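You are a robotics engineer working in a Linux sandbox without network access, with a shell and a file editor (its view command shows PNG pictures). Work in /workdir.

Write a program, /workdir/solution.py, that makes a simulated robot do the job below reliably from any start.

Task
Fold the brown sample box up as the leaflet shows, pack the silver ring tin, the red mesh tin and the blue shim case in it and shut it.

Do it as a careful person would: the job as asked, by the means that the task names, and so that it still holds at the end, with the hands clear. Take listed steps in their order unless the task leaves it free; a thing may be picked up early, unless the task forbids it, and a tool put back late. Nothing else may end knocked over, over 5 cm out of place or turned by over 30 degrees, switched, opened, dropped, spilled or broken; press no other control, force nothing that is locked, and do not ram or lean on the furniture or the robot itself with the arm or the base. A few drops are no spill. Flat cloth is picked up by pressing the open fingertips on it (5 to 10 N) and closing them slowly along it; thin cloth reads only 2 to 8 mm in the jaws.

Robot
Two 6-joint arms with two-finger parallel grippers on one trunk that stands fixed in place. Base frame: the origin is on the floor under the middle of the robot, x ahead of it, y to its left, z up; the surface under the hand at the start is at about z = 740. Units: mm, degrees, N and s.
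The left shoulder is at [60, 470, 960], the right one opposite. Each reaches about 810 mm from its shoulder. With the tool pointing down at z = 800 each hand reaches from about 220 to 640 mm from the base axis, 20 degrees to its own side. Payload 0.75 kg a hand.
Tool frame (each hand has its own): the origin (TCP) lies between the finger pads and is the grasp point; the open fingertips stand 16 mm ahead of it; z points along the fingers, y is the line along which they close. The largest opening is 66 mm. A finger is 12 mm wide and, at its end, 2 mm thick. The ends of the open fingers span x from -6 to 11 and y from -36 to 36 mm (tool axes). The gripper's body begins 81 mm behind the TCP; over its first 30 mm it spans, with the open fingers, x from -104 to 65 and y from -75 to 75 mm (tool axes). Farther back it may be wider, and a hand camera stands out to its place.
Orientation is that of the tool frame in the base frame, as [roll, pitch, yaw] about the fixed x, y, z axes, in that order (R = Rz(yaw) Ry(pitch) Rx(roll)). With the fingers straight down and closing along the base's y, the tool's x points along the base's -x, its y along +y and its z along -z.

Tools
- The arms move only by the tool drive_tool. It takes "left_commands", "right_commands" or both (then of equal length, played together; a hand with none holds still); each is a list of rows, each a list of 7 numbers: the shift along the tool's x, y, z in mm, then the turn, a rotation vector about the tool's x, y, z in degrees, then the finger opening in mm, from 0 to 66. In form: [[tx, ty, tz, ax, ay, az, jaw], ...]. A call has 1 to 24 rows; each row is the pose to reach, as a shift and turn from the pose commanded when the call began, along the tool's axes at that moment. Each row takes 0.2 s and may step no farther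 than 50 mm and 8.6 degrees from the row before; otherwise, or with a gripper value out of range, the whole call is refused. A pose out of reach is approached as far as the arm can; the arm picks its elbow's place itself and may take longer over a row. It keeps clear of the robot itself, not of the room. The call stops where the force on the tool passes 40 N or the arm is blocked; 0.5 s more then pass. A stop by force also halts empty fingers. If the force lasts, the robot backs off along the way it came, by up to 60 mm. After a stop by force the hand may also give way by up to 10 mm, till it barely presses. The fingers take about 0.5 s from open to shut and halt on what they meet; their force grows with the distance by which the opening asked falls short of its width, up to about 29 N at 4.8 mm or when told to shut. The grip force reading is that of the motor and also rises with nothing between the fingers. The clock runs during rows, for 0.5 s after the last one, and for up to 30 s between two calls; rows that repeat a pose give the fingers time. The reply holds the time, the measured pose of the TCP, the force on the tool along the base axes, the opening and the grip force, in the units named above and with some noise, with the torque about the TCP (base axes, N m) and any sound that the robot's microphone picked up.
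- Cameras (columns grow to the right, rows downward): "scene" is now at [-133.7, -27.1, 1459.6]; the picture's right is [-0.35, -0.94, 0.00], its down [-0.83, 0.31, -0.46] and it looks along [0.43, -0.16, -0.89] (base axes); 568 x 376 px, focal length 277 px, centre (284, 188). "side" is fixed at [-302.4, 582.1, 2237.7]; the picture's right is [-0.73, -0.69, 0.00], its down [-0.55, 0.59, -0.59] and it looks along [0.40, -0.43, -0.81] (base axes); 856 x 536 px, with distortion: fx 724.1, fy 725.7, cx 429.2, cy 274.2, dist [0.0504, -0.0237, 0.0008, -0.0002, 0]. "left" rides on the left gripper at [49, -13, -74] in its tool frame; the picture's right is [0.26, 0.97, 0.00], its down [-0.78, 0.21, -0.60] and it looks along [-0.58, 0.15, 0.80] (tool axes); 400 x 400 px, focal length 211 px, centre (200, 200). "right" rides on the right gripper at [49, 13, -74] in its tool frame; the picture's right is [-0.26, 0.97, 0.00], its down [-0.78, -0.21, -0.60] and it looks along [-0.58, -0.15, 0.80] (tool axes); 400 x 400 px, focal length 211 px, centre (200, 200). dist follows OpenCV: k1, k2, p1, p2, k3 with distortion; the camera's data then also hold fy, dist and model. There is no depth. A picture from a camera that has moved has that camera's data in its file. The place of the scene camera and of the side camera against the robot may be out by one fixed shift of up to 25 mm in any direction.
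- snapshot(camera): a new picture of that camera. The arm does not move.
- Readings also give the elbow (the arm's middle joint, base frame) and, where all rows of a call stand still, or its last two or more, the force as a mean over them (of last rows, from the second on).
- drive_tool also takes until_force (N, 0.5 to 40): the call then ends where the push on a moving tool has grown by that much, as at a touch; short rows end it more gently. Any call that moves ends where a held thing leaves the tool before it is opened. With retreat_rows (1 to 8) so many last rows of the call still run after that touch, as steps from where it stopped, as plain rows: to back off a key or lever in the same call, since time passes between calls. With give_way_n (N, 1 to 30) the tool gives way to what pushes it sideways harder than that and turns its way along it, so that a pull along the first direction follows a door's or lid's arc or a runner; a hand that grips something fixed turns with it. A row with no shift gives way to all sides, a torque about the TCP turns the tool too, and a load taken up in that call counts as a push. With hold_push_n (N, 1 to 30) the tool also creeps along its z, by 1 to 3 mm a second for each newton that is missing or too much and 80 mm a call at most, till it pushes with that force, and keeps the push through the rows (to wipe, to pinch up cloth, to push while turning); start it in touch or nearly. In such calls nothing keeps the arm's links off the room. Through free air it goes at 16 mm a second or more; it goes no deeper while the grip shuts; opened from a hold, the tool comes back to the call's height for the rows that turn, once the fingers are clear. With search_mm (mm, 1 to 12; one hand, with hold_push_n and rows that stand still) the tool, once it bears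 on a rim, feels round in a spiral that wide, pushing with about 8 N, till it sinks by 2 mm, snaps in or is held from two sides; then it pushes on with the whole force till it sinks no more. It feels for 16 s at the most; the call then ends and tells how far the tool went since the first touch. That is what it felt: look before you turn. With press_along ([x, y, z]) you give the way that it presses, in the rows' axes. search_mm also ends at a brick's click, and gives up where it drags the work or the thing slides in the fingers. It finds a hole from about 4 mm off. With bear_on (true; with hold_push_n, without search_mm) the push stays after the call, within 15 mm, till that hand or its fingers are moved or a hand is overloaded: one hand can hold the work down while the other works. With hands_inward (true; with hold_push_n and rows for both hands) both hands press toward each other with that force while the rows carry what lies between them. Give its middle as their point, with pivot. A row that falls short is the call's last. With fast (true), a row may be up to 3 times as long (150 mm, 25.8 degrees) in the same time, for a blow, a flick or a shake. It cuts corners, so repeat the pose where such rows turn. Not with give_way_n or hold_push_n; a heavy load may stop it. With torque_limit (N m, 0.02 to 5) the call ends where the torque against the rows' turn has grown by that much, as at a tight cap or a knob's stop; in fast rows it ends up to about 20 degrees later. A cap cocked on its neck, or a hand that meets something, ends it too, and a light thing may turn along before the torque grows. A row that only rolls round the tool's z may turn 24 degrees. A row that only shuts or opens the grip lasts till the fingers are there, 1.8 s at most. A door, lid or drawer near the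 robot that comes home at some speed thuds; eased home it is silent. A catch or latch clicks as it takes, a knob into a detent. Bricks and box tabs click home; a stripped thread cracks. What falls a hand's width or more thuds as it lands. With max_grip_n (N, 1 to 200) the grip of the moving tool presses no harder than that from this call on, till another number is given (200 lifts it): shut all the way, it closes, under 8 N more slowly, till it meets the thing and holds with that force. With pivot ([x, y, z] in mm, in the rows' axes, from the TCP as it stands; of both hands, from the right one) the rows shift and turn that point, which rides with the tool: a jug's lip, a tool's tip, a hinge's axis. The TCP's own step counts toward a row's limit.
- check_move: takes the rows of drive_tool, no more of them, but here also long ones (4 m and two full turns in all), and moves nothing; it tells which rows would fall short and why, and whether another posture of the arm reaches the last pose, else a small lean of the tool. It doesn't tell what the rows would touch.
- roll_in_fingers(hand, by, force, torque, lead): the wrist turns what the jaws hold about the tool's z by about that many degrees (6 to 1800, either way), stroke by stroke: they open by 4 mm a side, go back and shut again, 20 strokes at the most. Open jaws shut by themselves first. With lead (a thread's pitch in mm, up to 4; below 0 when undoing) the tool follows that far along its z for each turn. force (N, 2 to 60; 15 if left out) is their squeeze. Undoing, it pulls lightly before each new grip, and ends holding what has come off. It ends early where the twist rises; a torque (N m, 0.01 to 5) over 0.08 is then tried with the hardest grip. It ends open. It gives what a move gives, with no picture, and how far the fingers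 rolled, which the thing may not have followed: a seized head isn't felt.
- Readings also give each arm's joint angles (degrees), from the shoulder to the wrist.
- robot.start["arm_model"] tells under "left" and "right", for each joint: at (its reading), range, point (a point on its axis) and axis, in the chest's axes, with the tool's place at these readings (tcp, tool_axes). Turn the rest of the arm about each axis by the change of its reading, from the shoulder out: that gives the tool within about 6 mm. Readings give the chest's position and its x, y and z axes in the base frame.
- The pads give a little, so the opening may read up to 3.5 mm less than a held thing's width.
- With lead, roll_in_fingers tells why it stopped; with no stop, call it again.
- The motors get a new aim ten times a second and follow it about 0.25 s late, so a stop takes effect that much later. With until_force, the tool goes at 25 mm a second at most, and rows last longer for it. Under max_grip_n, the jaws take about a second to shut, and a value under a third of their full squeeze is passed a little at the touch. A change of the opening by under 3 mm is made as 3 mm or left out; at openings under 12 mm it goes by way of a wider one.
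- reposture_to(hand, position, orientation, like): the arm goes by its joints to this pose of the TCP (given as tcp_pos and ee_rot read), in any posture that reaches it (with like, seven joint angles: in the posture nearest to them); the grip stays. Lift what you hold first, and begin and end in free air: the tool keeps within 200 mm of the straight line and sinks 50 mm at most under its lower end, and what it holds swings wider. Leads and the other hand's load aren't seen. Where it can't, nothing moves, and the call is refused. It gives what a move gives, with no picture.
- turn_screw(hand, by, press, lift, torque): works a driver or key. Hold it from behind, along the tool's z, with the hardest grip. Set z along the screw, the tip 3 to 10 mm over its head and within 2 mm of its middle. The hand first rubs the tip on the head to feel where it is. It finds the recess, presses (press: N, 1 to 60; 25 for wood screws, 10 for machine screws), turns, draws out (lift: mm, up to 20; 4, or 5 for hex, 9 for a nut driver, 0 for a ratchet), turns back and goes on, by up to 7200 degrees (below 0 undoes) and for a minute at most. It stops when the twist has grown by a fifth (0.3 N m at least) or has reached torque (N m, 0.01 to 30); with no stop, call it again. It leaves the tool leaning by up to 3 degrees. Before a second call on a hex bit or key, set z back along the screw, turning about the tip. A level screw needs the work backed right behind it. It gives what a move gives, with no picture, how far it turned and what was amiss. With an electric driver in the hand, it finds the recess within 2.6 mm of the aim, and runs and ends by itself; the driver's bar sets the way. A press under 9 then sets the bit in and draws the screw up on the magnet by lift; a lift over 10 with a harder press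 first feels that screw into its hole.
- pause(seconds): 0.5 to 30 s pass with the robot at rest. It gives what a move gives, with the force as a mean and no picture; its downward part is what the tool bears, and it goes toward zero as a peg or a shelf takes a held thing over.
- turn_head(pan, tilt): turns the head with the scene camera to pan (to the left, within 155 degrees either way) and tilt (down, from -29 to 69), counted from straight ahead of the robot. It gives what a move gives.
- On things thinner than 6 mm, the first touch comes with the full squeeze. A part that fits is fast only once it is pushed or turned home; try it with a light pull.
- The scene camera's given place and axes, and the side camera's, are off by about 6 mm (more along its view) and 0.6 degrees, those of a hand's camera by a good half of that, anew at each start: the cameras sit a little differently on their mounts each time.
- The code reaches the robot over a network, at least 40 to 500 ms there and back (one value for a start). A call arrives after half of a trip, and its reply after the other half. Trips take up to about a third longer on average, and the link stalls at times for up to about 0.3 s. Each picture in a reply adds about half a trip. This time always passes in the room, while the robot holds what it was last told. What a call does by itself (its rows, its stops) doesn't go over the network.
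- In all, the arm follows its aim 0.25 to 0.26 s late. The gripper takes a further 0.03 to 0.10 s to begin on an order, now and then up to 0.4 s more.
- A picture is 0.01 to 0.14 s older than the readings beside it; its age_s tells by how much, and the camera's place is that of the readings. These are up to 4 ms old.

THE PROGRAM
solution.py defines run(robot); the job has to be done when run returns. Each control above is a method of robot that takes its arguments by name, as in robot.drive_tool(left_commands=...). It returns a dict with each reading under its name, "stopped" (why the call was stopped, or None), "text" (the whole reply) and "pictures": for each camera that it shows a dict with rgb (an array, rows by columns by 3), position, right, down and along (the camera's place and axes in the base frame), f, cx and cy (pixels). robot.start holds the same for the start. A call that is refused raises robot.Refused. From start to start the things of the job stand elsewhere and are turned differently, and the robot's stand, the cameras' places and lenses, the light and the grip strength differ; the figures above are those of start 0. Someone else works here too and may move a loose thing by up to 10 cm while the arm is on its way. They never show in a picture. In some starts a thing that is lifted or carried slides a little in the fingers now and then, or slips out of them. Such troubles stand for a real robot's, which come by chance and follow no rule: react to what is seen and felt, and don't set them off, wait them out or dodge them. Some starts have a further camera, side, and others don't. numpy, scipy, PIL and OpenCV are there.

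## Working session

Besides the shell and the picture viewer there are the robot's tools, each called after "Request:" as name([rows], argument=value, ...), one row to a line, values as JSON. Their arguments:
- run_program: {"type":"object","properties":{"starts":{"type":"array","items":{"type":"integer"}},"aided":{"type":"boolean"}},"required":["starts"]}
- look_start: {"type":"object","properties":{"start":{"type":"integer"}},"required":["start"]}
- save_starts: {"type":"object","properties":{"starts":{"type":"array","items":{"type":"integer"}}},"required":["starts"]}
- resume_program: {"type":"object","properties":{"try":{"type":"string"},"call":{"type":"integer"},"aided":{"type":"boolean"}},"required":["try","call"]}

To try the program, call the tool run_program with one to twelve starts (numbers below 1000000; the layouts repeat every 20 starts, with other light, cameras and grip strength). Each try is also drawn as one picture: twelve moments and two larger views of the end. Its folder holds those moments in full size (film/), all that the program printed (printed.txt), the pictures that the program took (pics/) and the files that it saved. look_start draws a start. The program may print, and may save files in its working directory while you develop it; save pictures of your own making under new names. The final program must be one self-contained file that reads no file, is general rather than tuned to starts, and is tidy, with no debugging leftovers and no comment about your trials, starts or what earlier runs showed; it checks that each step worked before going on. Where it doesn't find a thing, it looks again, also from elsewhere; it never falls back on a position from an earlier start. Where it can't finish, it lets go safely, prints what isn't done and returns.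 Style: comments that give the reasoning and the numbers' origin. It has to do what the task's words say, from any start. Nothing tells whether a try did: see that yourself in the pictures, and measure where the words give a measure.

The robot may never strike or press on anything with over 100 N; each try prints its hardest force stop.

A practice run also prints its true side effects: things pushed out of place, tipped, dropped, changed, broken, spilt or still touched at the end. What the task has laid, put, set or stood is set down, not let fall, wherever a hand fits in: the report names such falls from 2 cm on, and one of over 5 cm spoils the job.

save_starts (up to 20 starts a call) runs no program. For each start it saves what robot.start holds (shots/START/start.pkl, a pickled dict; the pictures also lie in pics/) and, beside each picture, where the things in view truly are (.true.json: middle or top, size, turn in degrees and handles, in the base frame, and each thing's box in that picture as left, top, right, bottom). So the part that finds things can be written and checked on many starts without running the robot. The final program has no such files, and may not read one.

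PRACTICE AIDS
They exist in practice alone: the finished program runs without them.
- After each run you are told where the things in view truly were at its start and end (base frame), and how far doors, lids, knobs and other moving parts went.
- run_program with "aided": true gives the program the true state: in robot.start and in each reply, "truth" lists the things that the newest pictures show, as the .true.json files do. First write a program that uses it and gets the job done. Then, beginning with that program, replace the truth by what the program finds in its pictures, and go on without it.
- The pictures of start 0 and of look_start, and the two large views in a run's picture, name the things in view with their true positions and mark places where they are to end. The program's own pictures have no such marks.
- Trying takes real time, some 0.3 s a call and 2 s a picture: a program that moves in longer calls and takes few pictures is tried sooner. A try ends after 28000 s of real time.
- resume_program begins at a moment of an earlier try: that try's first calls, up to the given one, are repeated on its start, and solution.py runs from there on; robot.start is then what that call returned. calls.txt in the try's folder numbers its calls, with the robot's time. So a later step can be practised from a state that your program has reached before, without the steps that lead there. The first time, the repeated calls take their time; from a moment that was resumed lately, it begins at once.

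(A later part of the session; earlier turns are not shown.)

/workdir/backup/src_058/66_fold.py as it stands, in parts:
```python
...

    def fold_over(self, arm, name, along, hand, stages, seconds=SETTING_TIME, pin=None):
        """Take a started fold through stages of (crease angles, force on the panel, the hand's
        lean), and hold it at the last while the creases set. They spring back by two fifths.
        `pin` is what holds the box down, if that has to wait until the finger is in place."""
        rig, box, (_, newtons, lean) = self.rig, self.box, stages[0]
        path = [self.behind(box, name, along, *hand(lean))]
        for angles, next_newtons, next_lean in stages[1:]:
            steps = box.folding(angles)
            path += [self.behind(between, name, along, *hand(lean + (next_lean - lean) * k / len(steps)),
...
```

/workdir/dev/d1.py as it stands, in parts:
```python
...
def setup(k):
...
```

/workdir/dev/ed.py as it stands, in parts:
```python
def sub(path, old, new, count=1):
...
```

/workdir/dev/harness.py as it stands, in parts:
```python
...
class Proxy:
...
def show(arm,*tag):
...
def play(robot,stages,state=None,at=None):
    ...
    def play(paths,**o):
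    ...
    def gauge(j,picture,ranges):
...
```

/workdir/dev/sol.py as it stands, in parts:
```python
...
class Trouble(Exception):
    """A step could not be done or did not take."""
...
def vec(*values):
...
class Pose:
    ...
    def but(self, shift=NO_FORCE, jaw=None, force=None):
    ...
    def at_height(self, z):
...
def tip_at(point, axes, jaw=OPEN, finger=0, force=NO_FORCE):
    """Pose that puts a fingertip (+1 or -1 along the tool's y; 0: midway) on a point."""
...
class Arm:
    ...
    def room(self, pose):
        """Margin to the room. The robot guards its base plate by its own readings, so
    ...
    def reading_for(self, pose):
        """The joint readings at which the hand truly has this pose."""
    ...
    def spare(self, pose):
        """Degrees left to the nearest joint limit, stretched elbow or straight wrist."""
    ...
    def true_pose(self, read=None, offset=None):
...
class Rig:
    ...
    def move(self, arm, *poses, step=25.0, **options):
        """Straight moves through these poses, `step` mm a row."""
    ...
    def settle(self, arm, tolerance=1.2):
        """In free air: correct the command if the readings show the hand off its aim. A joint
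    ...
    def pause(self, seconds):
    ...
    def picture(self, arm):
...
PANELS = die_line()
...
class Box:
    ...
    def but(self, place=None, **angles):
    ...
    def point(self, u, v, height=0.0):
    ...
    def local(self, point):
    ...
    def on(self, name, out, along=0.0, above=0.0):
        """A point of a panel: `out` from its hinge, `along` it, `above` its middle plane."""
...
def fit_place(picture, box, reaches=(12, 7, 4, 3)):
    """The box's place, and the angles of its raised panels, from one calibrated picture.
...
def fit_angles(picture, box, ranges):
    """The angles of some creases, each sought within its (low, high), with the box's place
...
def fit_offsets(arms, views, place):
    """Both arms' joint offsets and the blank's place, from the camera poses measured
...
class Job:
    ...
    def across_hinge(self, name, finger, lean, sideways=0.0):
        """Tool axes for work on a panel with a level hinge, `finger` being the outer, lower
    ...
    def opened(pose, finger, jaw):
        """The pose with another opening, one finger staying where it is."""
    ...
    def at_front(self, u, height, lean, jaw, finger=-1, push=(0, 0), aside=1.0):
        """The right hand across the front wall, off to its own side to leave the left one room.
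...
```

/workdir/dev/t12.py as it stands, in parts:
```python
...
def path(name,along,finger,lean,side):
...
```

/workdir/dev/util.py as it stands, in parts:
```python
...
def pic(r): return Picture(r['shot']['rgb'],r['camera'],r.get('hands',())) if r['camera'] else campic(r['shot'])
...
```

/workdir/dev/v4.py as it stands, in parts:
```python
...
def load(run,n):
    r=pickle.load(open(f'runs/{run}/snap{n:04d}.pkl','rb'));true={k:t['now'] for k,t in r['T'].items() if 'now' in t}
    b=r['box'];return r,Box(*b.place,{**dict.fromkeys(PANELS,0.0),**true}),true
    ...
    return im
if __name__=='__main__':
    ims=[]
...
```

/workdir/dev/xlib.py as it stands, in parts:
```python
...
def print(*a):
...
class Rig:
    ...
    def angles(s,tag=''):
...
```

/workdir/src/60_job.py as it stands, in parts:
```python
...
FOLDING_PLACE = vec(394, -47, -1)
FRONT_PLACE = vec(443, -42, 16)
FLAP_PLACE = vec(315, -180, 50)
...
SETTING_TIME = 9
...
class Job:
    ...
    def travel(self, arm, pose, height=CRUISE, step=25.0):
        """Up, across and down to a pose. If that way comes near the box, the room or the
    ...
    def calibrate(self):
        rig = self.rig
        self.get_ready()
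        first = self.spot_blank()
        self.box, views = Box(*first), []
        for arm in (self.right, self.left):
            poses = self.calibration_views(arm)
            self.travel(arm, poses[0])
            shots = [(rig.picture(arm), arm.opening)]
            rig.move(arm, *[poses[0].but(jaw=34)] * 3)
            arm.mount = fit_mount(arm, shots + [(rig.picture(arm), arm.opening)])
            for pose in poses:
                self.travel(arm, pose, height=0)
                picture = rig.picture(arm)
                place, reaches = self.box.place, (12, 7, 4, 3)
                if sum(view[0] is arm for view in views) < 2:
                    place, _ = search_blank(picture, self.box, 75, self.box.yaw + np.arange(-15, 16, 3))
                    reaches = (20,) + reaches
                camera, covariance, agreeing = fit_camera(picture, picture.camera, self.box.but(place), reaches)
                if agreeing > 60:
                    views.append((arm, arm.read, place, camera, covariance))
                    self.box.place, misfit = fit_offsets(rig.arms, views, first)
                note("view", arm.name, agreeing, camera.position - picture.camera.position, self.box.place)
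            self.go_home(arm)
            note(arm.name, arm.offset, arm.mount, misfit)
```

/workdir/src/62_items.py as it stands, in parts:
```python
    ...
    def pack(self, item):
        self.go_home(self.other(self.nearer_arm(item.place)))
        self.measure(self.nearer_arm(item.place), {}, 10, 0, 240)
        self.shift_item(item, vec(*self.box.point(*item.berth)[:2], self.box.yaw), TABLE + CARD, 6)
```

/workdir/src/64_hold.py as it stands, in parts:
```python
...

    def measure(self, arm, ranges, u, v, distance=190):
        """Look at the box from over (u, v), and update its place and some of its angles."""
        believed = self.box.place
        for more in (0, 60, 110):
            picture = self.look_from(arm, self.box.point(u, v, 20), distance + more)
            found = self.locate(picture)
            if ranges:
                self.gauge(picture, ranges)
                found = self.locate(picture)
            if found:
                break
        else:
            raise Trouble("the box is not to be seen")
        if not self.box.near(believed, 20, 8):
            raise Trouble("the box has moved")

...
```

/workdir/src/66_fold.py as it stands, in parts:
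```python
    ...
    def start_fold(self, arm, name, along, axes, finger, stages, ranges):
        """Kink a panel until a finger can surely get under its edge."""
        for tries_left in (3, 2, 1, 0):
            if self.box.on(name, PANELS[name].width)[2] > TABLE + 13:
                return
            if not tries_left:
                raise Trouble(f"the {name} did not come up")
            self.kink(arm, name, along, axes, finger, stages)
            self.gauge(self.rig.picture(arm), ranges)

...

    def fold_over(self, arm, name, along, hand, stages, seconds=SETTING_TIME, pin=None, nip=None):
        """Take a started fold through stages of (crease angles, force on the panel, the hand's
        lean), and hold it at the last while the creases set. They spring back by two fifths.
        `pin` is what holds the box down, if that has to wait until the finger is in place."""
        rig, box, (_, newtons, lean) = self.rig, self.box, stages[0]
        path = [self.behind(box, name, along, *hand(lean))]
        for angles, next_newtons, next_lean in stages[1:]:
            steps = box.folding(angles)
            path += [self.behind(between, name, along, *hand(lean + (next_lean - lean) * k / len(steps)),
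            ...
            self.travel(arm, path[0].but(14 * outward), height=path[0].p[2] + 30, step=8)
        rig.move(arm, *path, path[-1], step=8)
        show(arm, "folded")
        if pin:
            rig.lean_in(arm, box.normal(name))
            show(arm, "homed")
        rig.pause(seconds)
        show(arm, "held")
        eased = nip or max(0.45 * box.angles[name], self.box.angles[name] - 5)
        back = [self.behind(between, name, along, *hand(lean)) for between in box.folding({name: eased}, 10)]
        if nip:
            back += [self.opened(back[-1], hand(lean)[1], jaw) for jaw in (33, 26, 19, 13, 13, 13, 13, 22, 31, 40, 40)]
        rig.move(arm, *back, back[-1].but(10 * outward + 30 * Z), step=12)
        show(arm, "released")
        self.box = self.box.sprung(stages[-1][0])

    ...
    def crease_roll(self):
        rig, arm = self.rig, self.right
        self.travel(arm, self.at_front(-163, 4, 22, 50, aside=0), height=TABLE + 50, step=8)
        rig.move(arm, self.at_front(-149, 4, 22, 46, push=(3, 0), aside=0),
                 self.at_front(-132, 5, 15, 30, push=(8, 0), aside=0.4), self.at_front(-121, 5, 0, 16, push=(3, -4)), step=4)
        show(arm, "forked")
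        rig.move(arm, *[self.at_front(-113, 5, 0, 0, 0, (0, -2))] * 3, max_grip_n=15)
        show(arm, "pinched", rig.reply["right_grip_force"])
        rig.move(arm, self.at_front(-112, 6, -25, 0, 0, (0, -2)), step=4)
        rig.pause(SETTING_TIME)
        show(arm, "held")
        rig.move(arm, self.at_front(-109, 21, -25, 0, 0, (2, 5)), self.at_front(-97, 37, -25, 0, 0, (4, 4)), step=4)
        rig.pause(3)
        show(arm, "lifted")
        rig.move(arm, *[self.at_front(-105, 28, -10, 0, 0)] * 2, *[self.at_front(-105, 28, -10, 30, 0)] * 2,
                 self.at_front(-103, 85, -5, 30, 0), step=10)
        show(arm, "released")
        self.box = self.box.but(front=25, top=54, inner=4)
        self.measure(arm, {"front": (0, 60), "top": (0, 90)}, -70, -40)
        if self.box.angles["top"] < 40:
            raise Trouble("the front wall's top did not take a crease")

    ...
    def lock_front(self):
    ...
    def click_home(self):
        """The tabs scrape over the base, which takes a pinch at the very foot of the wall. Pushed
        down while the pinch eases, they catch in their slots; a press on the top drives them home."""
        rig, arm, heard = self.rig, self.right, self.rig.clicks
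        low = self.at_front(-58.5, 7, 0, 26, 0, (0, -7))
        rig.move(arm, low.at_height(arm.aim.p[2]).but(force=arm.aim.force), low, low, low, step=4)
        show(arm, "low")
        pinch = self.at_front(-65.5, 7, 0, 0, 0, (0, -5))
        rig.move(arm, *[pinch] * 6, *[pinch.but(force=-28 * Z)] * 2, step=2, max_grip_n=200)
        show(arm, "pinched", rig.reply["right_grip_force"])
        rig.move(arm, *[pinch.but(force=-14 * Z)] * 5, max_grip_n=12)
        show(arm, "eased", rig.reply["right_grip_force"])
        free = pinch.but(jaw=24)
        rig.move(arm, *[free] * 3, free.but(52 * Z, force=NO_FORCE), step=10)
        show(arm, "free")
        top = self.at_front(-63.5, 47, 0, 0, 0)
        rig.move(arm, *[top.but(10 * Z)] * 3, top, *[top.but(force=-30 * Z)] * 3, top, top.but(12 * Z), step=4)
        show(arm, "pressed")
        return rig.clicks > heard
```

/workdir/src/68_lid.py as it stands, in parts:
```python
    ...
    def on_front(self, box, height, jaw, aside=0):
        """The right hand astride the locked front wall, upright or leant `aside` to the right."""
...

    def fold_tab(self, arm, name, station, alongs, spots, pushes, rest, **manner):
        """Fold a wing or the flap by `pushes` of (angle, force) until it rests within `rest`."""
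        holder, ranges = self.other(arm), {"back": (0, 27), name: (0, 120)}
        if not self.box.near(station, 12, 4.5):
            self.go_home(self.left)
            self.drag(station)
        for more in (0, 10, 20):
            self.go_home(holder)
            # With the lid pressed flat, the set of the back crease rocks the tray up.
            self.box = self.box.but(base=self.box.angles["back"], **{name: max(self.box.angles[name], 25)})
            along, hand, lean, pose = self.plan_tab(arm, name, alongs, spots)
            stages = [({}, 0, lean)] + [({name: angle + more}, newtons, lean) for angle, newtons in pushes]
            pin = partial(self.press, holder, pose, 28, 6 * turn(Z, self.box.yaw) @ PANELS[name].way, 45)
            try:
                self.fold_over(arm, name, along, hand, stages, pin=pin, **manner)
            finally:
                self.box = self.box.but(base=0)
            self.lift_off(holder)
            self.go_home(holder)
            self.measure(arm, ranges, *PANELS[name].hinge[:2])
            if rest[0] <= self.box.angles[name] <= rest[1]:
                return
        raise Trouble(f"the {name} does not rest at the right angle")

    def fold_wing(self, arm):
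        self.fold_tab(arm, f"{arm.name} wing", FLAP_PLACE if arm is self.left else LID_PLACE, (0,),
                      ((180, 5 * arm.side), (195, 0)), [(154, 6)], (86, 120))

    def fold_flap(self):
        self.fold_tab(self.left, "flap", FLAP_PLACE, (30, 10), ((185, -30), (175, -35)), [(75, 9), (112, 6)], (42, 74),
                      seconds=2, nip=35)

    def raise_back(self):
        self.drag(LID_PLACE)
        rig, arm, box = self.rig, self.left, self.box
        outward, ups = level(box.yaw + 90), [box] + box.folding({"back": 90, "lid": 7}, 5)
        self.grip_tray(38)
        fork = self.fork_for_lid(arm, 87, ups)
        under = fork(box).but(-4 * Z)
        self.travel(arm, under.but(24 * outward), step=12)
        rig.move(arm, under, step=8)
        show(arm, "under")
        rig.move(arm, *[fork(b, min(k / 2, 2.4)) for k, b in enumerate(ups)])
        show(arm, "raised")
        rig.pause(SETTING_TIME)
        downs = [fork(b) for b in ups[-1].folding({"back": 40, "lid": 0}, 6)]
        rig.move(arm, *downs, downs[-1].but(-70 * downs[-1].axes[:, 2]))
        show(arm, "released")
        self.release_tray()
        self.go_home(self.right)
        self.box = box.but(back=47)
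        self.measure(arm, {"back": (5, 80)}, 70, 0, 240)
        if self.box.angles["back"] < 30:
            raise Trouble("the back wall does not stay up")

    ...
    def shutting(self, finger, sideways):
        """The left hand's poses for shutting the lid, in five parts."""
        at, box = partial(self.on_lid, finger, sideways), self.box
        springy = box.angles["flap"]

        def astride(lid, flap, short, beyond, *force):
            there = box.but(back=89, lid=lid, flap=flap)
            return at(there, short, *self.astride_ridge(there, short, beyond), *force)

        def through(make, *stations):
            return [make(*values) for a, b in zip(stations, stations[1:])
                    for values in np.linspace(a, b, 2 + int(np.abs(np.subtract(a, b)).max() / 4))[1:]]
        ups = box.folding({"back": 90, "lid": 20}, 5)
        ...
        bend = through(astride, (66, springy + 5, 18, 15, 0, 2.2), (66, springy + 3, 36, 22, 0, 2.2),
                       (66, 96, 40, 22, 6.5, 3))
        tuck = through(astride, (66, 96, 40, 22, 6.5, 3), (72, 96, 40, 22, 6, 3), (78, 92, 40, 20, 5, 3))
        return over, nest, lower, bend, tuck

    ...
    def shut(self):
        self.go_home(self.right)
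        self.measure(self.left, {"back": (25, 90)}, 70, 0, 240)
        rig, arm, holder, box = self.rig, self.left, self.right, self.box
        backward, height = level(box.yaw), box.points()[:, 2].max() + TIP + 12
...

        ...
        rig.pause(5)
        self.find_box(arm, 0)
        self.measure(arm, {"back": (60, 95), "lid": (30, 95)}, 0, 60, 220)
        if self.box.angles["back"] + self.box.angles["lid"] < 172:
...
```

```bash
cd /workdir; F='s/ F \[[^]]*\]//; s/(front|inner|lbe|lfe|ls|rbe|rfe|rs|top|lw|rw)=[-0-9]+\?? ?//g'; for s in 7 8 9 10; do echo "== $s"; awk '/###### 11/,/###### 12/' runs/060_start$s/log.txt | grep -E "folded|held|gauge|homed|released" | sed -E "$F" | cut -c1-130; awk '/###### 17/,0' runs/060_start$s/log.txt | grep -E "lower|tuck l|homed l|pressed|off" | head -7 | sed -E "$F"| cut -c1-130; done
```

```text
== 7
[399] folded l tip [207.8  37.5  35.9] err [-10.2   4.7  -0.5] jaw 40.3 T[312, -180, 758] 50 t14 back=14 flap=134 
[399] homed l tip [207.8  37.5  35.9] err [-10.2   4.7  -0.5] jaw 40.3 T[312, -180, 758] 50 t14 back=14 flap=134 
[400] held l tip [207.7  37.5  35.9] err [-10.4   4.7  -0.5] jaw 40.3 T[312, -180, 758] 50 t14 back=14 flap=134 
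[401] released l tip [255.9  35.6  48.8] err [-0.1  2.8 -6.4] jaw 40.1 T[312, -180, 758] 50 t14 back=14 flap=60 
[405] gauge {'back': (12, 10, 13.7), 'flap': (67, 78, 59.8)} BAD
[414] folded l tip [199.   37.4  36.9] err [-15.4   4.6   2. ] jaw 40.3 T[314, -179, 758] 50 t14 back=14 flap=140 
[414] homed l tip [199.   37.4  36.9] err [-15.4   4.6   2. ] jaw 40.3 T[314, -179, 758] 50 t14 back=14 flap=140 
[415] held l tip [198.6  37.5  36.4] err [-15.7   4.7   1.5] jaw 40.3 T[314, -179, 758] 51 t14 back=14 flap=141 
[416] released l tip [256.4  34.3  51.2] err [ 0.4  1.5 -4.1] jaw 39.6 T[314, -179, 758] 51 t14 back=14 flap=65 
[420] gauge {'back': (10, 15, 14.5), 'flap': (78, 64, 65.5)} 
[537] lower l tip [-43.1   1.4  88.9] err [ 0.3  1.4 -1.9] jaw 28.1 T[298, -4, 741] 11 t0 back=91? flap=82 lid=66 
[542] tuck l tip [-27.7   1.5  79.6] err [ 4.   1.5 -1.1] jaw 46.8 T[294, -4, 741] 10 t0 back=89 flap=120 lid=67 
[546] homed l tip [-24.8   2.2  78.5] err [ 6.9  2.2 -2.2] jaw 46.1 T[294, -4, 741] 10 t0 back=89 flap=121 lid=65 
[547] tuck l tip [-29.9   2.6  60.6] err [7.7 2.6 0.7] jaw 46.6 T[294, -4, 741] 10 t0 back=88 flap=121 lid=77 
[551] homed l tip [-31.1   2.7  58.6] err [ 6.5  2.7 -1.3] jaw 47.0 T[294, -4, 741] 10 t0 back=89 flap=120 lid=78 
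[552] pressed l tip [-47.    3.6  45.9] err [ 3.   3.6 -1.3] jaw 62.2 T[293, -5, 741] 10 t0 back=91 flap=88 lid=92 
[555] off l tip [-50.    0.2 105.6] err [-0.   0.2 -1.6] jaw 62.4 T[293, -5, 741] 10 t0 back=82 flap=82 lid=66 
== 8
[400] folded l tip [206.6  36.3  35.4] err [-11.4   3.5  -1.1] jaw 40.0 T[310, -189, 760] 51 t15 back=15 flap=132 
[400] homed l tip [206.6  36.3  35.4] err [-11.4   3.5  -1.1] jaw 40.0 T[310, -189, 760] 51 t15 back=15 flap=132 
[401] held l tip [206.5  36.4  35.4] err [-11.5   3.6  -1.1] jaw 40.1 T[310, -189, 760] 51 t15 back=15 flap=133 
[402] released l tip [255.3  33.9  51.2] err [-0.7  1.1 -4. ] jaw 40.5 T[310, -189, 760] 51 t15 back=15 flap=59 
[406] gauge {'back': (15, 12, 15.7), 'flap': (67, 73, 59.1)} BAD
[523] lower l tip [-43.5   1.4  87.3] err [-1.   1.4 -2.7] jaw 25.8 T[301, -9, 741] 10 t0 back=91? flap=75 lid=67 
[527] tuck l tip [-26.3   2.6  77.2] err [ 5.4  2.6 -3.4] jaw 45.7 T[299, -9, 741] 9 t0 back=90 flap=115 lid=67 
[531] homed l tip [-25.3   3.4  76.8] err [ 6.4  3.4 -3.9] jaw 45.6 T[298, -9, 741] 9 t0 back=90 flap=117 lid=66 
[532] tuck l tip [-29.3   2.6  60. ] err [8.3 2.6 0.1] jaw 45.7 T[298, -9, 741] 9 t0 back=90 flap=118 lid=76 
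[536] homed l tip [-30.6   2.7  58.3] err [ 7.   2.7 -1.6] jaw 46.2 T[298, -9, 741] 9 t0 back=91 flap=116 lid=77 
[537] pressed l tip [-47.3   3.   46. ] err [ 2.7  3.  -1.2] jaw 61.5 T[297, -10, 741] 9 t0 back=90 flap=88 lid=92 
[540] off l tip [-49.8   0.1 104.6] err [ 0.2  0.1 -2.6] jaw 61.7 T[297, -10, 741] 9 t0 back=87 flap=87 lid=92 
== 9
[396] folded l tip [211.   37.3  38.4] err [-7.   4.5  1.9] jaw 40.1 T[313, -177, 759] 51 t15 back=15 flap=126 
[396] homed l tip [211.   37.3  38.4] err [-7.   4.5  1.9] jaw 40.1 T[313, -177, 759] 51 t15 back=15 flap=126 
[397] held l tip [210.5  37.3  38. ] err [-7.5  4.5  1.5] jaw 40.1 T[313, -177, 759] 51 t15 back=15 flap=127 
[398] released l tip [255.4  33.7  51.8] err [-0.6  0.9 -3.4] jaw 40.1 T[313, -177, 759] 51 t15 back=15 flap=57 
[402] gauge {'back': (14, 12, 15.1), 'flap': (67, 62, 56.7)} 
[537] lower l tip [-44.3   1.7  89.4] err [-0.8  1.7 -1.6] jaw 28.6 T[295, 1, 741] 12 t0 back=91? flap=72 lid=66 
[542] tuck l tip [-25.4   3.   79.9] err [ 6.3  3.  -0.8] jaw 46.2 T[291, 1, 741] 11 t0 back=90 flap=122 lid=63 
[546] homed l tip [-25.    3.   79.6] err [ 6.7  3.  -1.1] jaw 46.6 T[290, 1, 741] 11 t0 back=89 flap=122 lid=64 
[547] tuck l tip [-28.9   2.7  60.2] err [8.6 2.7 0.3] jaw 46.9 T[290, 0, 741] 11 t0 back=86 flap=120 lid=79 
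[551] homed l tip [-31.6   2.7  59. ] err [ 6.   2.7 -0.9] jaw 47.6 T[290, 0, 741] 11 t0 back=89 flap=119 lid=77 
[552] pressed l tip [-49.    4.   46.5] err [ 1.   4.  -0.7] jaw 61.9 T[290, 0, 741] 11 t0 back=90 flap=88 lid=92 
[555] off l tip [-51.2  -1.4 107.5] err [-1.2 -1.4  0.3] jaw 61.9 T[290, 0, 741] 11 t0 back=87 flap=87 lid=92 
== 10
[377] folded l tip [204.9  37.8  39.2] err [-13.1   5.    2.8] jaw 40.5 T[319, -178, 758] 51 t14 back=13 flap=135 
[377] homed l tip [204.9  37.8  39.2] err [-13.1   5.    2.8] jaw 40.5 T[319, -178, 758] 51 t14 back=13 flap=135 
[378] held l tip [204.8  37.8  39.2] err [-13.2   5.    2.7] jaw 40.5 T[319, -178, 758] 51 t14 back=13 flap=135 
[379] released l tip [255.3  34.   52.1] err [-0.7  1.2 -3.2] jaw 40.2 T[319, -178, 758] 51 t14 back=13 flap=61 
[383] gauge {'back': (14, 12, 13.3), 'flap': (67, 64, 60.8)} 
[499] lower l tip [-43.5   1.2  89.7] err [-0.2  1.2 -1.1] jaw 29.2 T[303, -2, 741] 12 t0 back=91? flap=77 lid=66 
[504] tuck l tip [-25.5   2.8  78.7] err [ 6.2  2.8 -2. ] jaw 45.9 T[301, -2, 741] 11 t0 back=90 flap=119 lid=67 
[508] homed l tip [-25.7   2.7  78.3] err [ 6.   2.7 -2.4] jaw 45.6 T[301, -2, 741] 11 t0 back=90 flap=119 lid=66 
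[509] tuck l tip [-29.3   1.7  61.1] err [8.2 1.7 1.2] jaw 45.9 T[300, -3, 741] 11 t0 back=89 flap=119 lid=77 
[513] homed l tip [-31.6   2.1  58.3] err [ 5.9  2.1 -1.6] jaw 46.7 T[300, -3, 741] 11 t0 back=90 flap=117 lid=77 
[514] pressed l tip [-44.6   2.7  46.3] err [ 5.4  2.7 -0.9] jaw 62.1 T[300, -3, 741] 11 t0 back=91 flap=88 lid=92 
[517] off l tip [-51.1  -0.1 104.8] err [-1.1 -0.1 -2.4] jaw 61.8 T[299, -3, 741] 11 t0 back=87 flap=88 lid=91 
```

```bash
cd /workdir
cat > dev/v5.py <<'E'
from util import *
from multiprocessing import Pool
def recs(run):
    f=open(f'{run}/gauges.pkl','rb')
    while True:
        try: yield (run,)+pickle.load(f)
        except EOFError: return
def P(run,n): return pic(pickle.load(open(f'{run}/snap{n:04d}.pkl','rb')))
def one(a):
    run,n0,ns,box,ranges,true=a;out=[]
    if 'lid' in ranges and 0: return None
    for n in [n0]+ns:
        p=P(run,n);b,share,c=fit_place(p,box);f=fit_angles(p,box.but(b.place) if share>.5 else box,ranges)
        out.append([round(f.angles[k]-true.get(k,0)-(true.get('inner',0) if k=='top' else 0)) for k in ranges])
    return run[-2:],n0,{k:round(true.get(k,0)) for k in ranges},out
if __name__=='__main__':
    A=[a for r in sorted(glob.glob('runs/060_*')) if glob.glob(r+'/gauges.pkl') for a in recs(r)]
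    R=Pool(4).map(one,A);G={}
    for r in R: G.setdefault(tuple(k.replace('left ','').replace('right ','') for k in r[2]),[]).append(r)
    for g,rs in G.items():
        print(g)
        print('  ','  '.join(f"{list(r[2].values())}:{r[3]}".replace(' ','') for r in rs))
E
nproc; time python3 dev/v5.py
```

```text
2
('side',)
   [0]:[[0],[0]]  [88]:[[-5],[-5]]  [0]:[[2],[1]]  [88]:[[-4],[-1]]  [88]:[[0],[0]]  [88]:[[1],[-1]]  [0]:[[0],[0]]  [87]:[[-2],[-1]]  [0]:[[2],[2]]  [87]:[[-4],[0]]  [88]:[[-2],[-1]]  [88]:[[2],[1]]  [0]:[[2],[0]]  [86]:[[-1],[0]]  [0]:[[0],[1]]  [87]:[[-4],[0]]  [88]:[[-1],[0]]  [86]:[[-2],[0]]  [0]:[[3],[1]]  [88]:[[-3],[-4]]  [0]:[[0],[0]]  [86]:[[-1],[1]]  [86]:[[-1],[-1]]  [88]:[[1],[-1]]
('side', 'front ear')
   [88,-17]:[[0,0],[-1,0]]  [78,88]:[[0,-2],[0,2]]  [88,-16]:[[-1,0],[-1,-1]]  [77,84]:[[11,0],[0,2]]  [87,-15]:[[0,0],[-1,-1]]  [78,84]:[[3,1],[0,3]]  [87,-14]:[[0,0],[-1,0]]  [76,82]:[[7,1],[-1,2]]  [87,-15]:[[0,0],[-1,-1]]  [77,85]:[[14,-1],[0,3]]  [86,-11]:[[-1,0],[0,-1]]  [76,83]:[[0,6],[-1,2]]  [86,-11]:[[-1,0],[-1,0]]  [75,84]:[[2,0],[0,2]]  [88,-17]:[[-1,0],[0,0]]  [76,84]:[[8,0],[0,3]]
('side', 'back ear')
   [78,-17]:[[0,0],[-1,0]]  [80,83]:[[0,-1],[0,2]]  [77,-16]:[[0,1],[0,1]]  [74,83]:[[1,-1],[0,0]]  [78,-15]:[[0,0],[-1,0]]  [80,82]:[[-1,1],[-1,1]]  [76,-14]:[[9,-3],[0,1]]  [74,86]:[[1,-4],[-1,-2]]  [77,-15]:[[0,0],[0,0]]  [86,82]:[[-4,-2],[0,-3]]  [76,-11]:[[1,0],[-1,0]]  [78,83]:[[0,-4],[-1,1]]  [75,-11]:[[1,0],[1,1]]  [80,83]:[[-1,1],[0,0]]  [76,-17]:[[0,1],[1,-1]]  [74,87]:[[1,-2],[-1,-2]]
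('front', 'top')
   [0,0]:[[2,0],[0,0]]  [24,30]:[[1,-8],[-2,-6]]  [52,27]:[[-2,-8],[-2,-4]]  [0,0]:[[0,0],[0,1]]  [0,23]:[[0,-5],[0,-3]]  [0,23]:[[3,-2],[0,-3]]  [25,55]:[[11,-17],[0,-4]]  [52,53]:[[-4,-3],[0,-4]]  [0,0]:[[0,0],[0,0]]  [25,56]:[[5,-10],[0,-4]]  [52,55]:[[-2,-5],[0,-2]]  [0,0]:[[0,0],[0,0]]  [0,20]:[[1,-2],[1,-4]]  [23,56]:[[2,-6],[-3,0]]  [52,54]:[[-2,-1],[-2,-1]]
('top',)
   [10]:[[-16],[-7],[-8]]  [23]:[[-1],[-3],[-2]]  [0]:[[25],[1],[0]]  [20]:[[2],[5],[-1]]  [20]:[[1],[-3],[-2]]
('back',)
   [12]:[[1],[1]]  [45]:[[2],[2]]  [45]:[[1],[4]]  [12]:[[-2],[-2]]  [45]:[[0],[0]]  [45]:[[1],[0]]  [53]:[[15],[15]]  [38]:[[17],[51]]  [40]:[[49],[45]]  [40]:[[47],[44]]  [14]:[[-2],[-1]]  [45]:[[0],[0]]  [45]:[[-1],[1]]  [14]:[[-2],[-2]]  [46]:[[0],[-1]]  [46]:[[-1],[-1]]
('back', 'wing')
   [13,96]:[[2,-1],[2,-2]]  [14,95]:[[0,0],[0,2]]  [13,103]:[[-1,0],[-1,1]]  [15,97]:[[0,-1],[0,2]]  [15,92]:[[0,-1],[0,4]]  [17,94]:[[0,-1],[0,-1]]  [14,102]:[[0,0],[0,9]]  [16,26]:[[1,7],[0,4]]  [17,103]:[[1,1],[1,2]]
('back', 'flap')
   [13,61]:[[-1,4],[-3,8]]  [14,60]:[[-3,18],[-1,1]]  [14,66]:[[0,-2],[-6,10]]  [16,59]:[[-2,9],[-2,11]]  [15,57]:[[-3,6],[0,1]]
('back', 'lid')
   [87,91]:[[2,0],[0,1]]  [53,56]:[[25,-15],[25,-20]]  [87,92]:[[1,1],[2,-1]]  [87,92]:[[1,0],[2,-2]]
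real	3m0.544s
user	5m52.773s
sys	0m1.869s
```

```bash
cd /workdir; cat > dev/t3.py <<'E'
from d1 import *
j=setup(3);j.right.offset*=0
for place in ((443,-42,16),(445,-42,12),(450,-42,13),(443,-42,20),(436,-42,16),(443,-52,16),(443,-32,16)):
    j.box=Box(*place)
    print(place)
    for name,p in (('fork',j.at_front(-163, 4, 22, 50, aside=0)),('fork+',j.at_front(-163, 4, 22, 50, aside=0).at_height(790)),('f18',j.at_front(-163, 4, 17, 50, aside=0)),('f22 a.4',j.at_front(-163, 4, 22, 50, aside=0.5)),('held',j.at_front(-112, 6, -25, 0, 0)),('lift',j.at_front(-97, 37, -25, 0, 0)),('kink',tip_at(j.box.point(-165,-15,3),j.across_hinge('front',-1,17)[0],40,-1))):
        print('   ',name,round(j.right.spare(p)),j.right.reading_for(p).round(),round(j.right.room(p)))
E
python3 dev/t3.py | head -34; grep -B3 "TROUBLE fold_front" runs/060_start{7,9}/log.txt | cut -c1-200
```

```text
(443, -42, 16)
    fork 0 [ 63.  31. 111. -36.  28. 168.] 8
    fork+ 4 [ 63.  27. 111. -33.  31. 164.] 15
    f18 13 [ 61.  31. 108. -24.  31. 155.] 17
    f22 a.4 0 [ 60.  28. 117. -36.  19. 168.] 15
    held 18 [ 42.  50.  74.  20.  76. 105.] 99
    lift 19 [ 41.  49.  69.  20.  81. 106.] 100
    kink 12 [ 62.  31. 109. -25.  30. 156.] 11
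(445, -42, 12)
    fork -3 [ 65.  32. 108. -35.  31. 171.] 7
    fork+ 0 [ 65.  29. 108. -32.  34. 168.] 13
    f18 8 [ 63.  33. 105. -24.  34. 160.] 16
    f22 a.4 -5 [ 61.  29. 114. -37.  22. 173.] 12
    held 18 [ 42.  50.  75.  22.  74. 108.] 102
    lift 20 [ 41.  48.  71.  21.  79. 109.] 102
    kink 7 [ 63.  33. 106. -25.  33. 161.] 9
(450, -42, 13)
    fork -1 [ 64.  32. 108. -35.  30. 169.] 13
    fork+ 2 [ 64.  29. 108. -32.  33. 166.] 19
    f18 10 [ 62.  33. 105. -24.  33. 158.] 22
    f22 a.4 -3 [ 60.  29. 114. -36.  21. 171.] 18
    held 18 [ 41.  50.  74.  21.  75. 107.] 99
    lift 19 [ 41.  49.  69.  21.  81. 108.] 99
    kink 9 [ 62.  33. 106. -24.  32. 159.] 15
(443, -42, 20)
    fork 5 [ 61.  29. 113. -36.  25. 163.] 13
    fork+ 9 [ 61.  26. 113. -32.  28. 159.] 19
    f18 19 [ 60.  30. 110. -23.  28. 149.] 22
    f22 a.4 8 [ 57.  27. 118. -34.  16. 160.] 21
    held 17 [ 41.  51.  73.  19.  78. 101.] 95
    lift 18 [ 41.  50.  67.  18.  84. 103.] 97
    kink 17 [ 60.  30. 111. -24.  28. 151.] 16
(436, -42, 16)
    fork -1 [ 64.  30. 112. -37.  28. 169.] 1
runs/060_start7/log.txt-[270] gauge {'top': (24, 26, 22.6)} 
runs/060_start7/log.txt-[275] === saved kinked call 275 t 779.3 T[442, -41, 741] 13 t0 inner=4 lbe=82 lfe=84 ls=88 rbe=86 rfe=82 rs=87 top=23
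runs/060_start7/log.txt-[275] travel crease_roll 1 25
runs/060_start7/log.txt:[275] TROUBLE fold_front a pose is out of the right arm's reach T[442, -41, 741] 13 t0 inner=4 lbe=82 lfe=84 ls=88 rbe=86 rfe=82 rs=87 top=23
--
runs/060_start7/log.txt-[287] locate [0.2 0.  0. ] [452.  -41.5  13. ] 0.99 133 T[449, -43, 741] 13 t0 inner=4 lbe=82 lfe=84 ls=88 rbe=86 rfe=82 rs=87 top=23
runs/060_start7/log.txt-[287] === saved kinked call 287 t 818.8 T[449, -43, 741] 13 t0 inner=4 lbe=82 lfe=84 ls=88 rbe=86 rfe=82 rs=87 top=23
runs/060_start7/log.txt-[287] travel crease_roll 1 25
runs/060_start7/log.txt:[287] TROUBLE fold_front a pose is out of the right arm's reach T[449, -43, 741] 13 t0 inner=4 lbe=82 lfe=84 ls=88 rbe=86 rfe=82 rs=87 top=23
--
runs/060_start9/log.txt-[285] gauge {'top': (24, 26, 20.4)} 
runs/060_start9/log.txt-[290] === saved kinked call 290 t 822.1 T[446, -37, 741] 14 t0 inner=2 lbe=83 lfe=84 ls=86 rbe=87 rfe=84 rs=88 top=20
runs/060_start9/log.txt-[290] travel crease_roll 1 25
runs/060_start9/log.txt:[290] TROUBLE fold_front a pose is out of the right arm's reach T[446, -37, 741] 14 t0 inner=2 lbe=83 lfe=84 ls=86 rbe=87 rfe=84 rs=88 top=20
```

```bash
cd /workdir; python3 - <<'E'
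import pickle
d=pickle.load(open('shots/3/start.pkl','rb'))
for n in('left','right'): print(n,[j['range'] for j in d['arm_model'][n]['joints']] if 'joints' in d['arm_model'][n] else d['arm_model'][n])
E
for r in 059 060; do for d in runs/${r}_*; do awk '/###### 8/,/###### 9/' $d/log.txt | grep -E "slid r" | tail -1 | sed -E 's/.*(T\[.*t[0-9]+).*/\1/' ; done; done | tr '\n' ' '; echo; for d in runs/059_* runs/060_*; do awk '/###### 1 /,/###### 3 /' $d/log.txt | grep -E "slid r" | sed -E 's/.*(T\[.*t[0-9]+).*/\1/' | tr '\n' ' ' ; echo; done
```

```text
left {'at': [63.98, 36.46, 0.0, 58.25, 0.04, 86.63, 63.69], 'range': [[-175.0, 175.0], [-104.0, 70.0], [0.0, 0.0], [2.0, 178.0], [-175.0, 175.0], [-105.0, 126.0], [-175.0, 175.0]], 'point': [[60.0, 470.0, -48.0], [60.0, 470.0, 0.0], [60.0, 470.0, 0.0], [159.2, 266.8, 205.9], [246.7, 87.6, 189.5], [290.4, -1.9, 181.3], [289.3, 0.3, 76.6]], 'axis': [[0.0, 0.0, -1.0], [0.8986, 0.4387, 0.0], [0.0, 0.0, 0.0], [0.8986, 0.4387, 0.0], [-0.4372, 0.8956, 0.082], [0.8986, 0.4388, -0.0006], [0.0108, -0.0207, 0.9997]], 'slides': [False, False, False, False, False, False, False], 'tcp': [288.3, 2.2, -18.4], 'tool_axes': [[-0.9999, 0.0041, 0.0101], [0.0043, 0.9998, 0.0207], [-0.01, 0.0207, -0.9997]]}
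right {'at': [19.72, -5.58, 0.0, 96.7, 0.07, 89.84, 19.56], 'range': [[-175.0, 175.0], [-104.0, 70.0], [0.0, 0.0], [2.0, 178.0], [-175.0, 175.0], [-105.0, 126.0], [-175.0, 175.0]], 'point': [[60.0, -470.0, -48.0], [60.0, -470.0, 0.0], [60.0, -470.0, 0.0], [88.3, -459.8, 304.4], [276.6, -392.4, 300.4], [370.7, -358.6, 298.5], [369.0, -359.1, 193.7]], 'axis': [[0.0, 0.0, 1.0], [-0.3374, 0.9413, 0.0], [0.0, 0.0, 0.0], [-0.3374, 0.9413, 0.0], [0.9412, 0.3374, -0.0196], [-0.3374, 0.9414, 0.0012], [-0.0163, -0.0045, -0.9999]], 'slides': [False, False, False, False, False, False, False], 'tcp': [367.5, -359.5, 98.8], 'tool_axes': [[-0.9999, -0.0019, 0.0155], [-0.002, 1.0, -0.0045], [-0.0155, -0.0045, -0.9999]]}
T[443, -47, 741] 13 t0 T[446, -40, 741] 15 t0 T[448, -39, 741] 13 t0 T[443, -46, 741] 15 t0 T[451, -42, 741] 13 t0 T[449, -38, 741] 14 t0 T[447, -41, 741] 13 t0 T[439, -46, 741] 13 t0 T[447, -37, 741] 13 t0 
T[388, -58, 742] 1 t0 
T[395, -64, 741] -3 t0 T[397, -47, 741] 0 t0 
T[396, -56, 741] 2 t0 

T[394, -64, 742] 1 t0 T[393, -51, 741] 0 t0 
T[383, -70, 741] 11 t0 T[395, -59, 742] 1 t0 T[395, -47, 741] 0 t0 
T[394, -59, 741] 3 t0 T[394, -51, 742] 1 t0 


T[391, -63, 741] 3 t0 T[390, -52, 742] 1 t0 
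T[396, -68, 742] -7 t0 T[391, -52, 742] -3 t0 
T[390, -60, 741] 5 t0 T[388, -56, 741] 3 t0 T[394, -47, 741] 2 t0 
```

```bash
cd /workdir; python3 - <<'E'
import sys;sys.path.insert(0,'dev')
from ed import *
sub('60_job.py','''                    self.box.place, misfit = fit_offsets(rig.arms, views, first)
''','''                    self.box.place, misfit = fit_offsets(rig.arms, views, first)
                    for each in rig.arms:
                        each.aim = each.true_pose(each.joints).but(jaw=each.aim.jaw)
''')
sub('60_job.py','FRONT_PLACE = vec(443, -42, 16)','FRONT_PLACE = vec(443, -42, 19)')
sub('66_fold.py','self.at_front(-163, 4, 22, 50, aside=0)','self.at_front(-163, 4, 20, 50, aside=0)')
sub('66_fold.py','self.at_front(-149, 4, 22, 46,','self.at_front(-149, 4, 20, 46,')
# no nip
sub('66_fold.py',', pin=None, nip=None):',', pin=None):')
sub('66_fold.py','eased = nip or max(','eased = max(')
sub('66_fold.py','''        if nip:
            back += [self.opened(back[-1], hand(lean)[1], jaw) for jaw in (33, 26, 19, 13, 13, 13, 13, 22, 31, 40, 40)]
''','')
sub('68_lid.py','''pushes, rest, **manner):
        """Fold a wing or the flap by `pushes` of (angle, force) until it rests within `rest`."""''','''pushes, seconds, least):
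        """Fold a wing or the flap by `pushes` of (angle, force), and farther if it then rests under `least`."""''')
sub('68_lid.py','stages, pin=pin, **manner)','stages, seconds, pin)')
sub('68_lid.py','''            self.measure(arm, ranges, *PANELS[name].hinge[:2])
            if rest[0] <= self.box.angles[name] <= rest[1]:
                return
        raise Trouble(f"the {name} does not rest at the right angle")''','''            self.measure(arm, ranges, *PANELS[name].hinge[:2], slant=10)
            if self.box.angles[name] >= least:
                return
        raise Trouble(f"the {name} does not stay up")''')
sub('68_lid.py','[(154, 6)], (86, 120))','[(70, 7.5), (154, 6)], SETTING_TIME, 86)')
sub('68_lid.py','''[(75, 9), (112, 6)], (42, 74),
                      seconds=2, nip=35)''','''[(75, 9), (102, 4.5)], 1, 44)''')
sub('68_lid.py','''                       (66, 96, 40, 22, 6.5, 3))
        tuck = through(astride, (66, 96, 40, 22, 6.5, 3), (72, 96, 40, 22, 6, 3), (78, 92, 40, 20, 5, 3))''','''                       (66, 96, 40, 22, 4.5, 3))
        tuck = through(astride, (66, 96, 40, 22, 4.5, 3), (72, 96, 40, 22, 4, 3), (78, 92, 40, 20, 3.2, 3))''')
# slanted views
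sub('64_hold.py','def measure(self, arm, ranges, u, v, distance=190):','def measure(self, arm, ranges, u, v, distance=190, slant=30):')
sub('64_hold.py','self.box.point(u, v, 20), distance + more)\n            found','self.box.point(u, v, 20), distance + more, slant)\n            found')
sub('62_items.py','{}, 10, 0, 240)','{}, 10, 0, 240, 0)')
sub('68_lid.py','{"back": (5, 80)}, 70, 0, 240)','{"back": (5, 80)}, 70, 0, 240, 0)')
sub('68_lid.py','''        self.measure(self.left, {"back": (25, 90)}, 70, 0, 240)
''','''        self.measure(self.left, {"back": (25, 95), "lid": (0, 95)}, 70, 0, 240, 0)
        if self.box.angles["lid"] > 25:
            raise Trouble("the lid has sprung open")
''')
sub('68_lid.py','{"back": (60, 95), "lid": (30, 95)}, 0, 60, 220)','{"back": (35, 95), "lid": (30, 95)}, 0, 60, 220)')
sub('66_fold.py','''            self.gauge(self.rig.picture(arm), ranges)''','''            self.measure(arm, ranges, *self.box.local(self.box.on(name, 0, along))[:2])''')
# press
sub('66_fold.py','''        rig.move(arm, *[top.but(10 * Z)] * 3, top, *[top.but(force=-30 * Z)] * 3, top, top.but(12 * Z), step=4)
''','''        rig.move(arm, *[top.but(10 * Z)] * 3, top, *[top.but(force=-30 * Z)] * 3, step=4)
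        show(arm, "pressing")
        rig.pause(5)
        show(arm, "pressing")
        rig.move(arm, top, top.but(12 * Z), step=4)
''')
E
./build.sh;  python3 dev/d1.py 1 13 7 2>&1 | cut -c1-130 | grep -E "FAIL|STEP|front|side|flap"; grep "=== saved" runs/060_start10/log.txt | cut -c1-50 | tr '\n' ';'; cat > solution.py <<'E'
import sys; sys.path.insert(0,'/workdir/dev')
from harness import *
def exp(j):
    j.lock_front();arm=j.right;rig=j.rig
    for u,v,f in((-62.5,1,34),(-62.5,-0.2,34),(-61,1,34)):
        top=j.at_front(u,47,0,0,0,aside=v)
        rig.move(arm,top.but(8*Z),top.but(8*Z));rig.settle(arm);rig.move(arm,top,*[top.but(force=-f*Z)]*3,step=4);show(arm,'press',u,v,f);rig.pause(5);show(arm,'held');rig.move(arm,top,top.but(12*Z),step=4);show(arm,'off')
    p=j.on_front(j.box,28,34);j.travel(arm,p,step=12);rig.move(arm,*[p.but(jaw=0)]*2,max_grip_n=15);show(arm,'grip15');rig.move(arm,*[p]*3);show(arm,'off');rig.move(arm,*[p.but(jaw=0)]*2,max_grip_n=22);show(arm,'grip22');rig.move(arm,*[p]*3);show(arm,'off')
def run(robot): play(robot,[exp],'/workdir/runs/060_start10/state_raised.pkl')
E
```

```text
raise_side:right side>start_fold:right side>kink:right side r          [ 33.  99. 120.  29.  10.]
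raise_side:left side>start_fold:left side>kink:left side l             [27. 96. 18. 29.  9.]
fold_ear:left front ear>swing_ear:left front ear l                     [15. 57. 52. 70.  2.]
fold_ear:right front ear>swing_ear:right front ear r                   [ 8. 46. 54. 72.  8.]
fold_front>crease_roll r                                               [ 9. 41. 11. 54. 22.]
fold_front>lock_front r                                                [ 9. 29. 34. 87. 60.]
fold_front>lock_front>click_home r                                     [25. 35. 17. 82. 96.]
[43] === saved s00 call 43 t 96.4 T[324, -160, 741;[80] === saved s01 call 80 t 164.4 T[324, -160, 74;[129] === saved s02 call 129 t 330.0 T[396, -53, 7;[155] === saved s03 call 155 t 413.2 T[397, -49, 7;[173] === saved s04 call 173 t 478.0 T[399, -48, 7;[191] === saved s05 call 191 t 545.3 T[399, -50, 7;[219] === saved s06 call 219 t 643.3 T[401, -47, 7;[248] === saved s07 call 248 t 746.5 T[401, -48, 7;[281] === saved kinked call 281 t 850.2 T[448, -39;[295] === saved creased call 295 t 905.1 T[447, -3;[306] === saved raised call 306 t 950.1 T[447, -40;[331] === saved s08 call 331 t 1023.5 T[448, -42, ;[355] === saved s09 call 355 t 1093.7 T[314, -180,;[370] === saved s10 call 370 t 1151.2 T[317, -179,;[385] === saved s11 call 385 t 1204.1 T[318, -179,;[411] === saved s12 call 411 t 1290.6 T[304, -7, 7;[429] === saved s13 call 429 t 1359.1 T[302, -4, 7;[446] === saved s14 call 446 t 1390.5 T[302, -4, 7;[464] === saved s15 call 464 t 1430.8 T[302, -4, 7;[483] === saved s16 call 483 t 1468.7 T[302, -4, 7;[503] === saved backstop call 503 t 1527.7 T[303, ;[526] === saved s17 call 526 t 1586.7 T[299, -3, 7;
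```

Request:
resume_program(try="runs/060_start10", call=306, aided=true)

```text
start 10: the program ran to its end; ended at 1076 s after 40 calls; force stops 0; side effects: sample box is still touched; picture: runs/061_start10/film.png
truly, at the start (base frame, mm): brown sample box middle [324.0, -160.0, 741.0], turned -86.0 degrees; silver ring tin middle [245.0, 66.0, 749.0], turned -106.0 degrees; brown sample box inside top [326.0, -159.0, 743.0], turned -86.0 degrees; red mesh tin middle [239.0, -352.0, 749.0], turned -112.0 degrees; blue shim case middle [418.0, 80.0, 749.0], turned -67.0 degrees; brown sample box right side middle [332.0, -272.0, 741.0], turned to 0.0 degrees (shut 90.0, open 0.0); brown sample box right back ear middle [422.0, -266.0, 741.0], turned to 0.0 degrees (shut 90.0, open 0.0); sample box leaflet middle [576.0, -540.0, 873.0], turned -83.0 degrees; brown sample box right front ear middle [240.0, -279.0, 741.0], turned to -0.0 degrees (shut 90.0, open 0.0); brown sample box left side middle [316.0, -47.0, 741.0], turned to 0.0 degrees (shut 90.0, open 0.0); brown sample box left front ear middle [223.0, -54.0, 741.0], turned to -0.0 degrees (shut 90.0, open 0.0); brown sample box right lid wing middle [510.0, -249.0, 741.0], turned to 0.0 degrees (shut 90.0, open 0.0); brown sample box left back ear middle [405.0, -40.0, 741.0], turned to 0.0 degrees (shut 90.0, open 0.0); brown sample box front wall middle [233.0, -166.0, 741.0], turned to -0.0 degrees (shut 90.0, open 0.0); brown sample box back wall middle [414.0, -153.0, 741.0], turned to -0.0 degrees (shut 90.0, open 0.0); brown sample box wall top middle [208.0, -168.0, 741.0], turned to -0.0 degrees (shut 90.0, open 0.0)
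truly, at the end (base frame, mm): brown sample box middle [444.0, -43.0, 741.0], turned -74.0 degrees; silver ring tin middle [243.0, 157.0, 749.0], turned -106.0 degrees; brown sample box inside top [446.0, -43.0, 743.0], turned -74.0 degrees; red mesh tin middle [239.0, -352.0, 749.0], turned -112.0 degrees; blue shim case middle [329.0, 156.0, 749.0], turned -91.0 degrees; brown sample box wall top middle [380.0, -61.0, 784.0], turned to 90.7 degrees (shut 90.0, open 0.0); brown sample box front wall middle [377.0, -62.0, 763.0], turned to 89.3 degrees (shut 90.0, open 0.0); brown sample box inner wall middle [384.0, -60.0, 763.0], turned to 88.4 degrees (shut 90.0, open 0.0); brown sample box left back ear middle [492.0, 40.0, 763.0], turned to 83.2 degrees (shut 90.0, open 0.0); brown sample box left side middle [419.0, 45.0, 763.0], turned to 89.8 degrees (shut 90.0, open 0.0); brown sample box right front ear middle [398.0, -123.0, 763.0], turned to 89.5 degrees (shut 90.0, open 0.0); brown sample box left front ear middle [363.0, 1.0, 763.0], turned to 89.5 degrees (shut 90.0, open 0.0); brown sample box back wall middle [532.0, -19.0, 742.0], turned to 0.0 degrees (shut 90.0, open 0.0); brown sample box right side middle [469.0, -131.0, 763.0], turned to 89.8 degrees (shut 90.0, open 0.0); brown sample box right back ear middle [528.0, -90.0, 763.0], turned to 82.8 degrees (shut 90.0, open 0.0); brown sample box lid middle [614.0, 4.0, 742.0], turned to -0.0 degrees (shut 90.0, open 0.0)
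truly, parts that move: brown sample box right side turns from 90 (shut) to 0 (open) degrees: 0 at the start, 0 to 147.8 on the way, 89.8 at the end; brown sample box right back ear turns from 90 (shut) to 0 (open) degrees: 0 at the start, -33.7 to 140.2 on the way, 82.8 at the end; brown sample box right front ear turns from 90 (shut) to 0 (open) degrees: -0 at the start, -33.8 to 140.7 on the way, 89.5 at the end; brown sample box left side turns from 90 (shut) to 0 (open) degrees: 0 at the start, 0 to 148.1 on the way, 89.8 at the end; brown sample box left front ear turns from 90 (shut) to 0 (open) degrees: -0 at the start, -35 to 147.5 on the way, 89.5 at the end; brown sample box right lid wing turns from 90 (shut) to 0 (open) degrees: 0 at the start, 0 to 0 on the way, 0 at the end; brown sample box left back ear turns from 90 (shut) to 0 (open) degrees: 0 at the start, -35 to 140.5 on the way, 83.2 at the end; brown sample box front wall turns from 90 (shut) to 0 (open) degrees: -0 at the start, -0.1 to 90.6 on the way, 89.3 at the end
```

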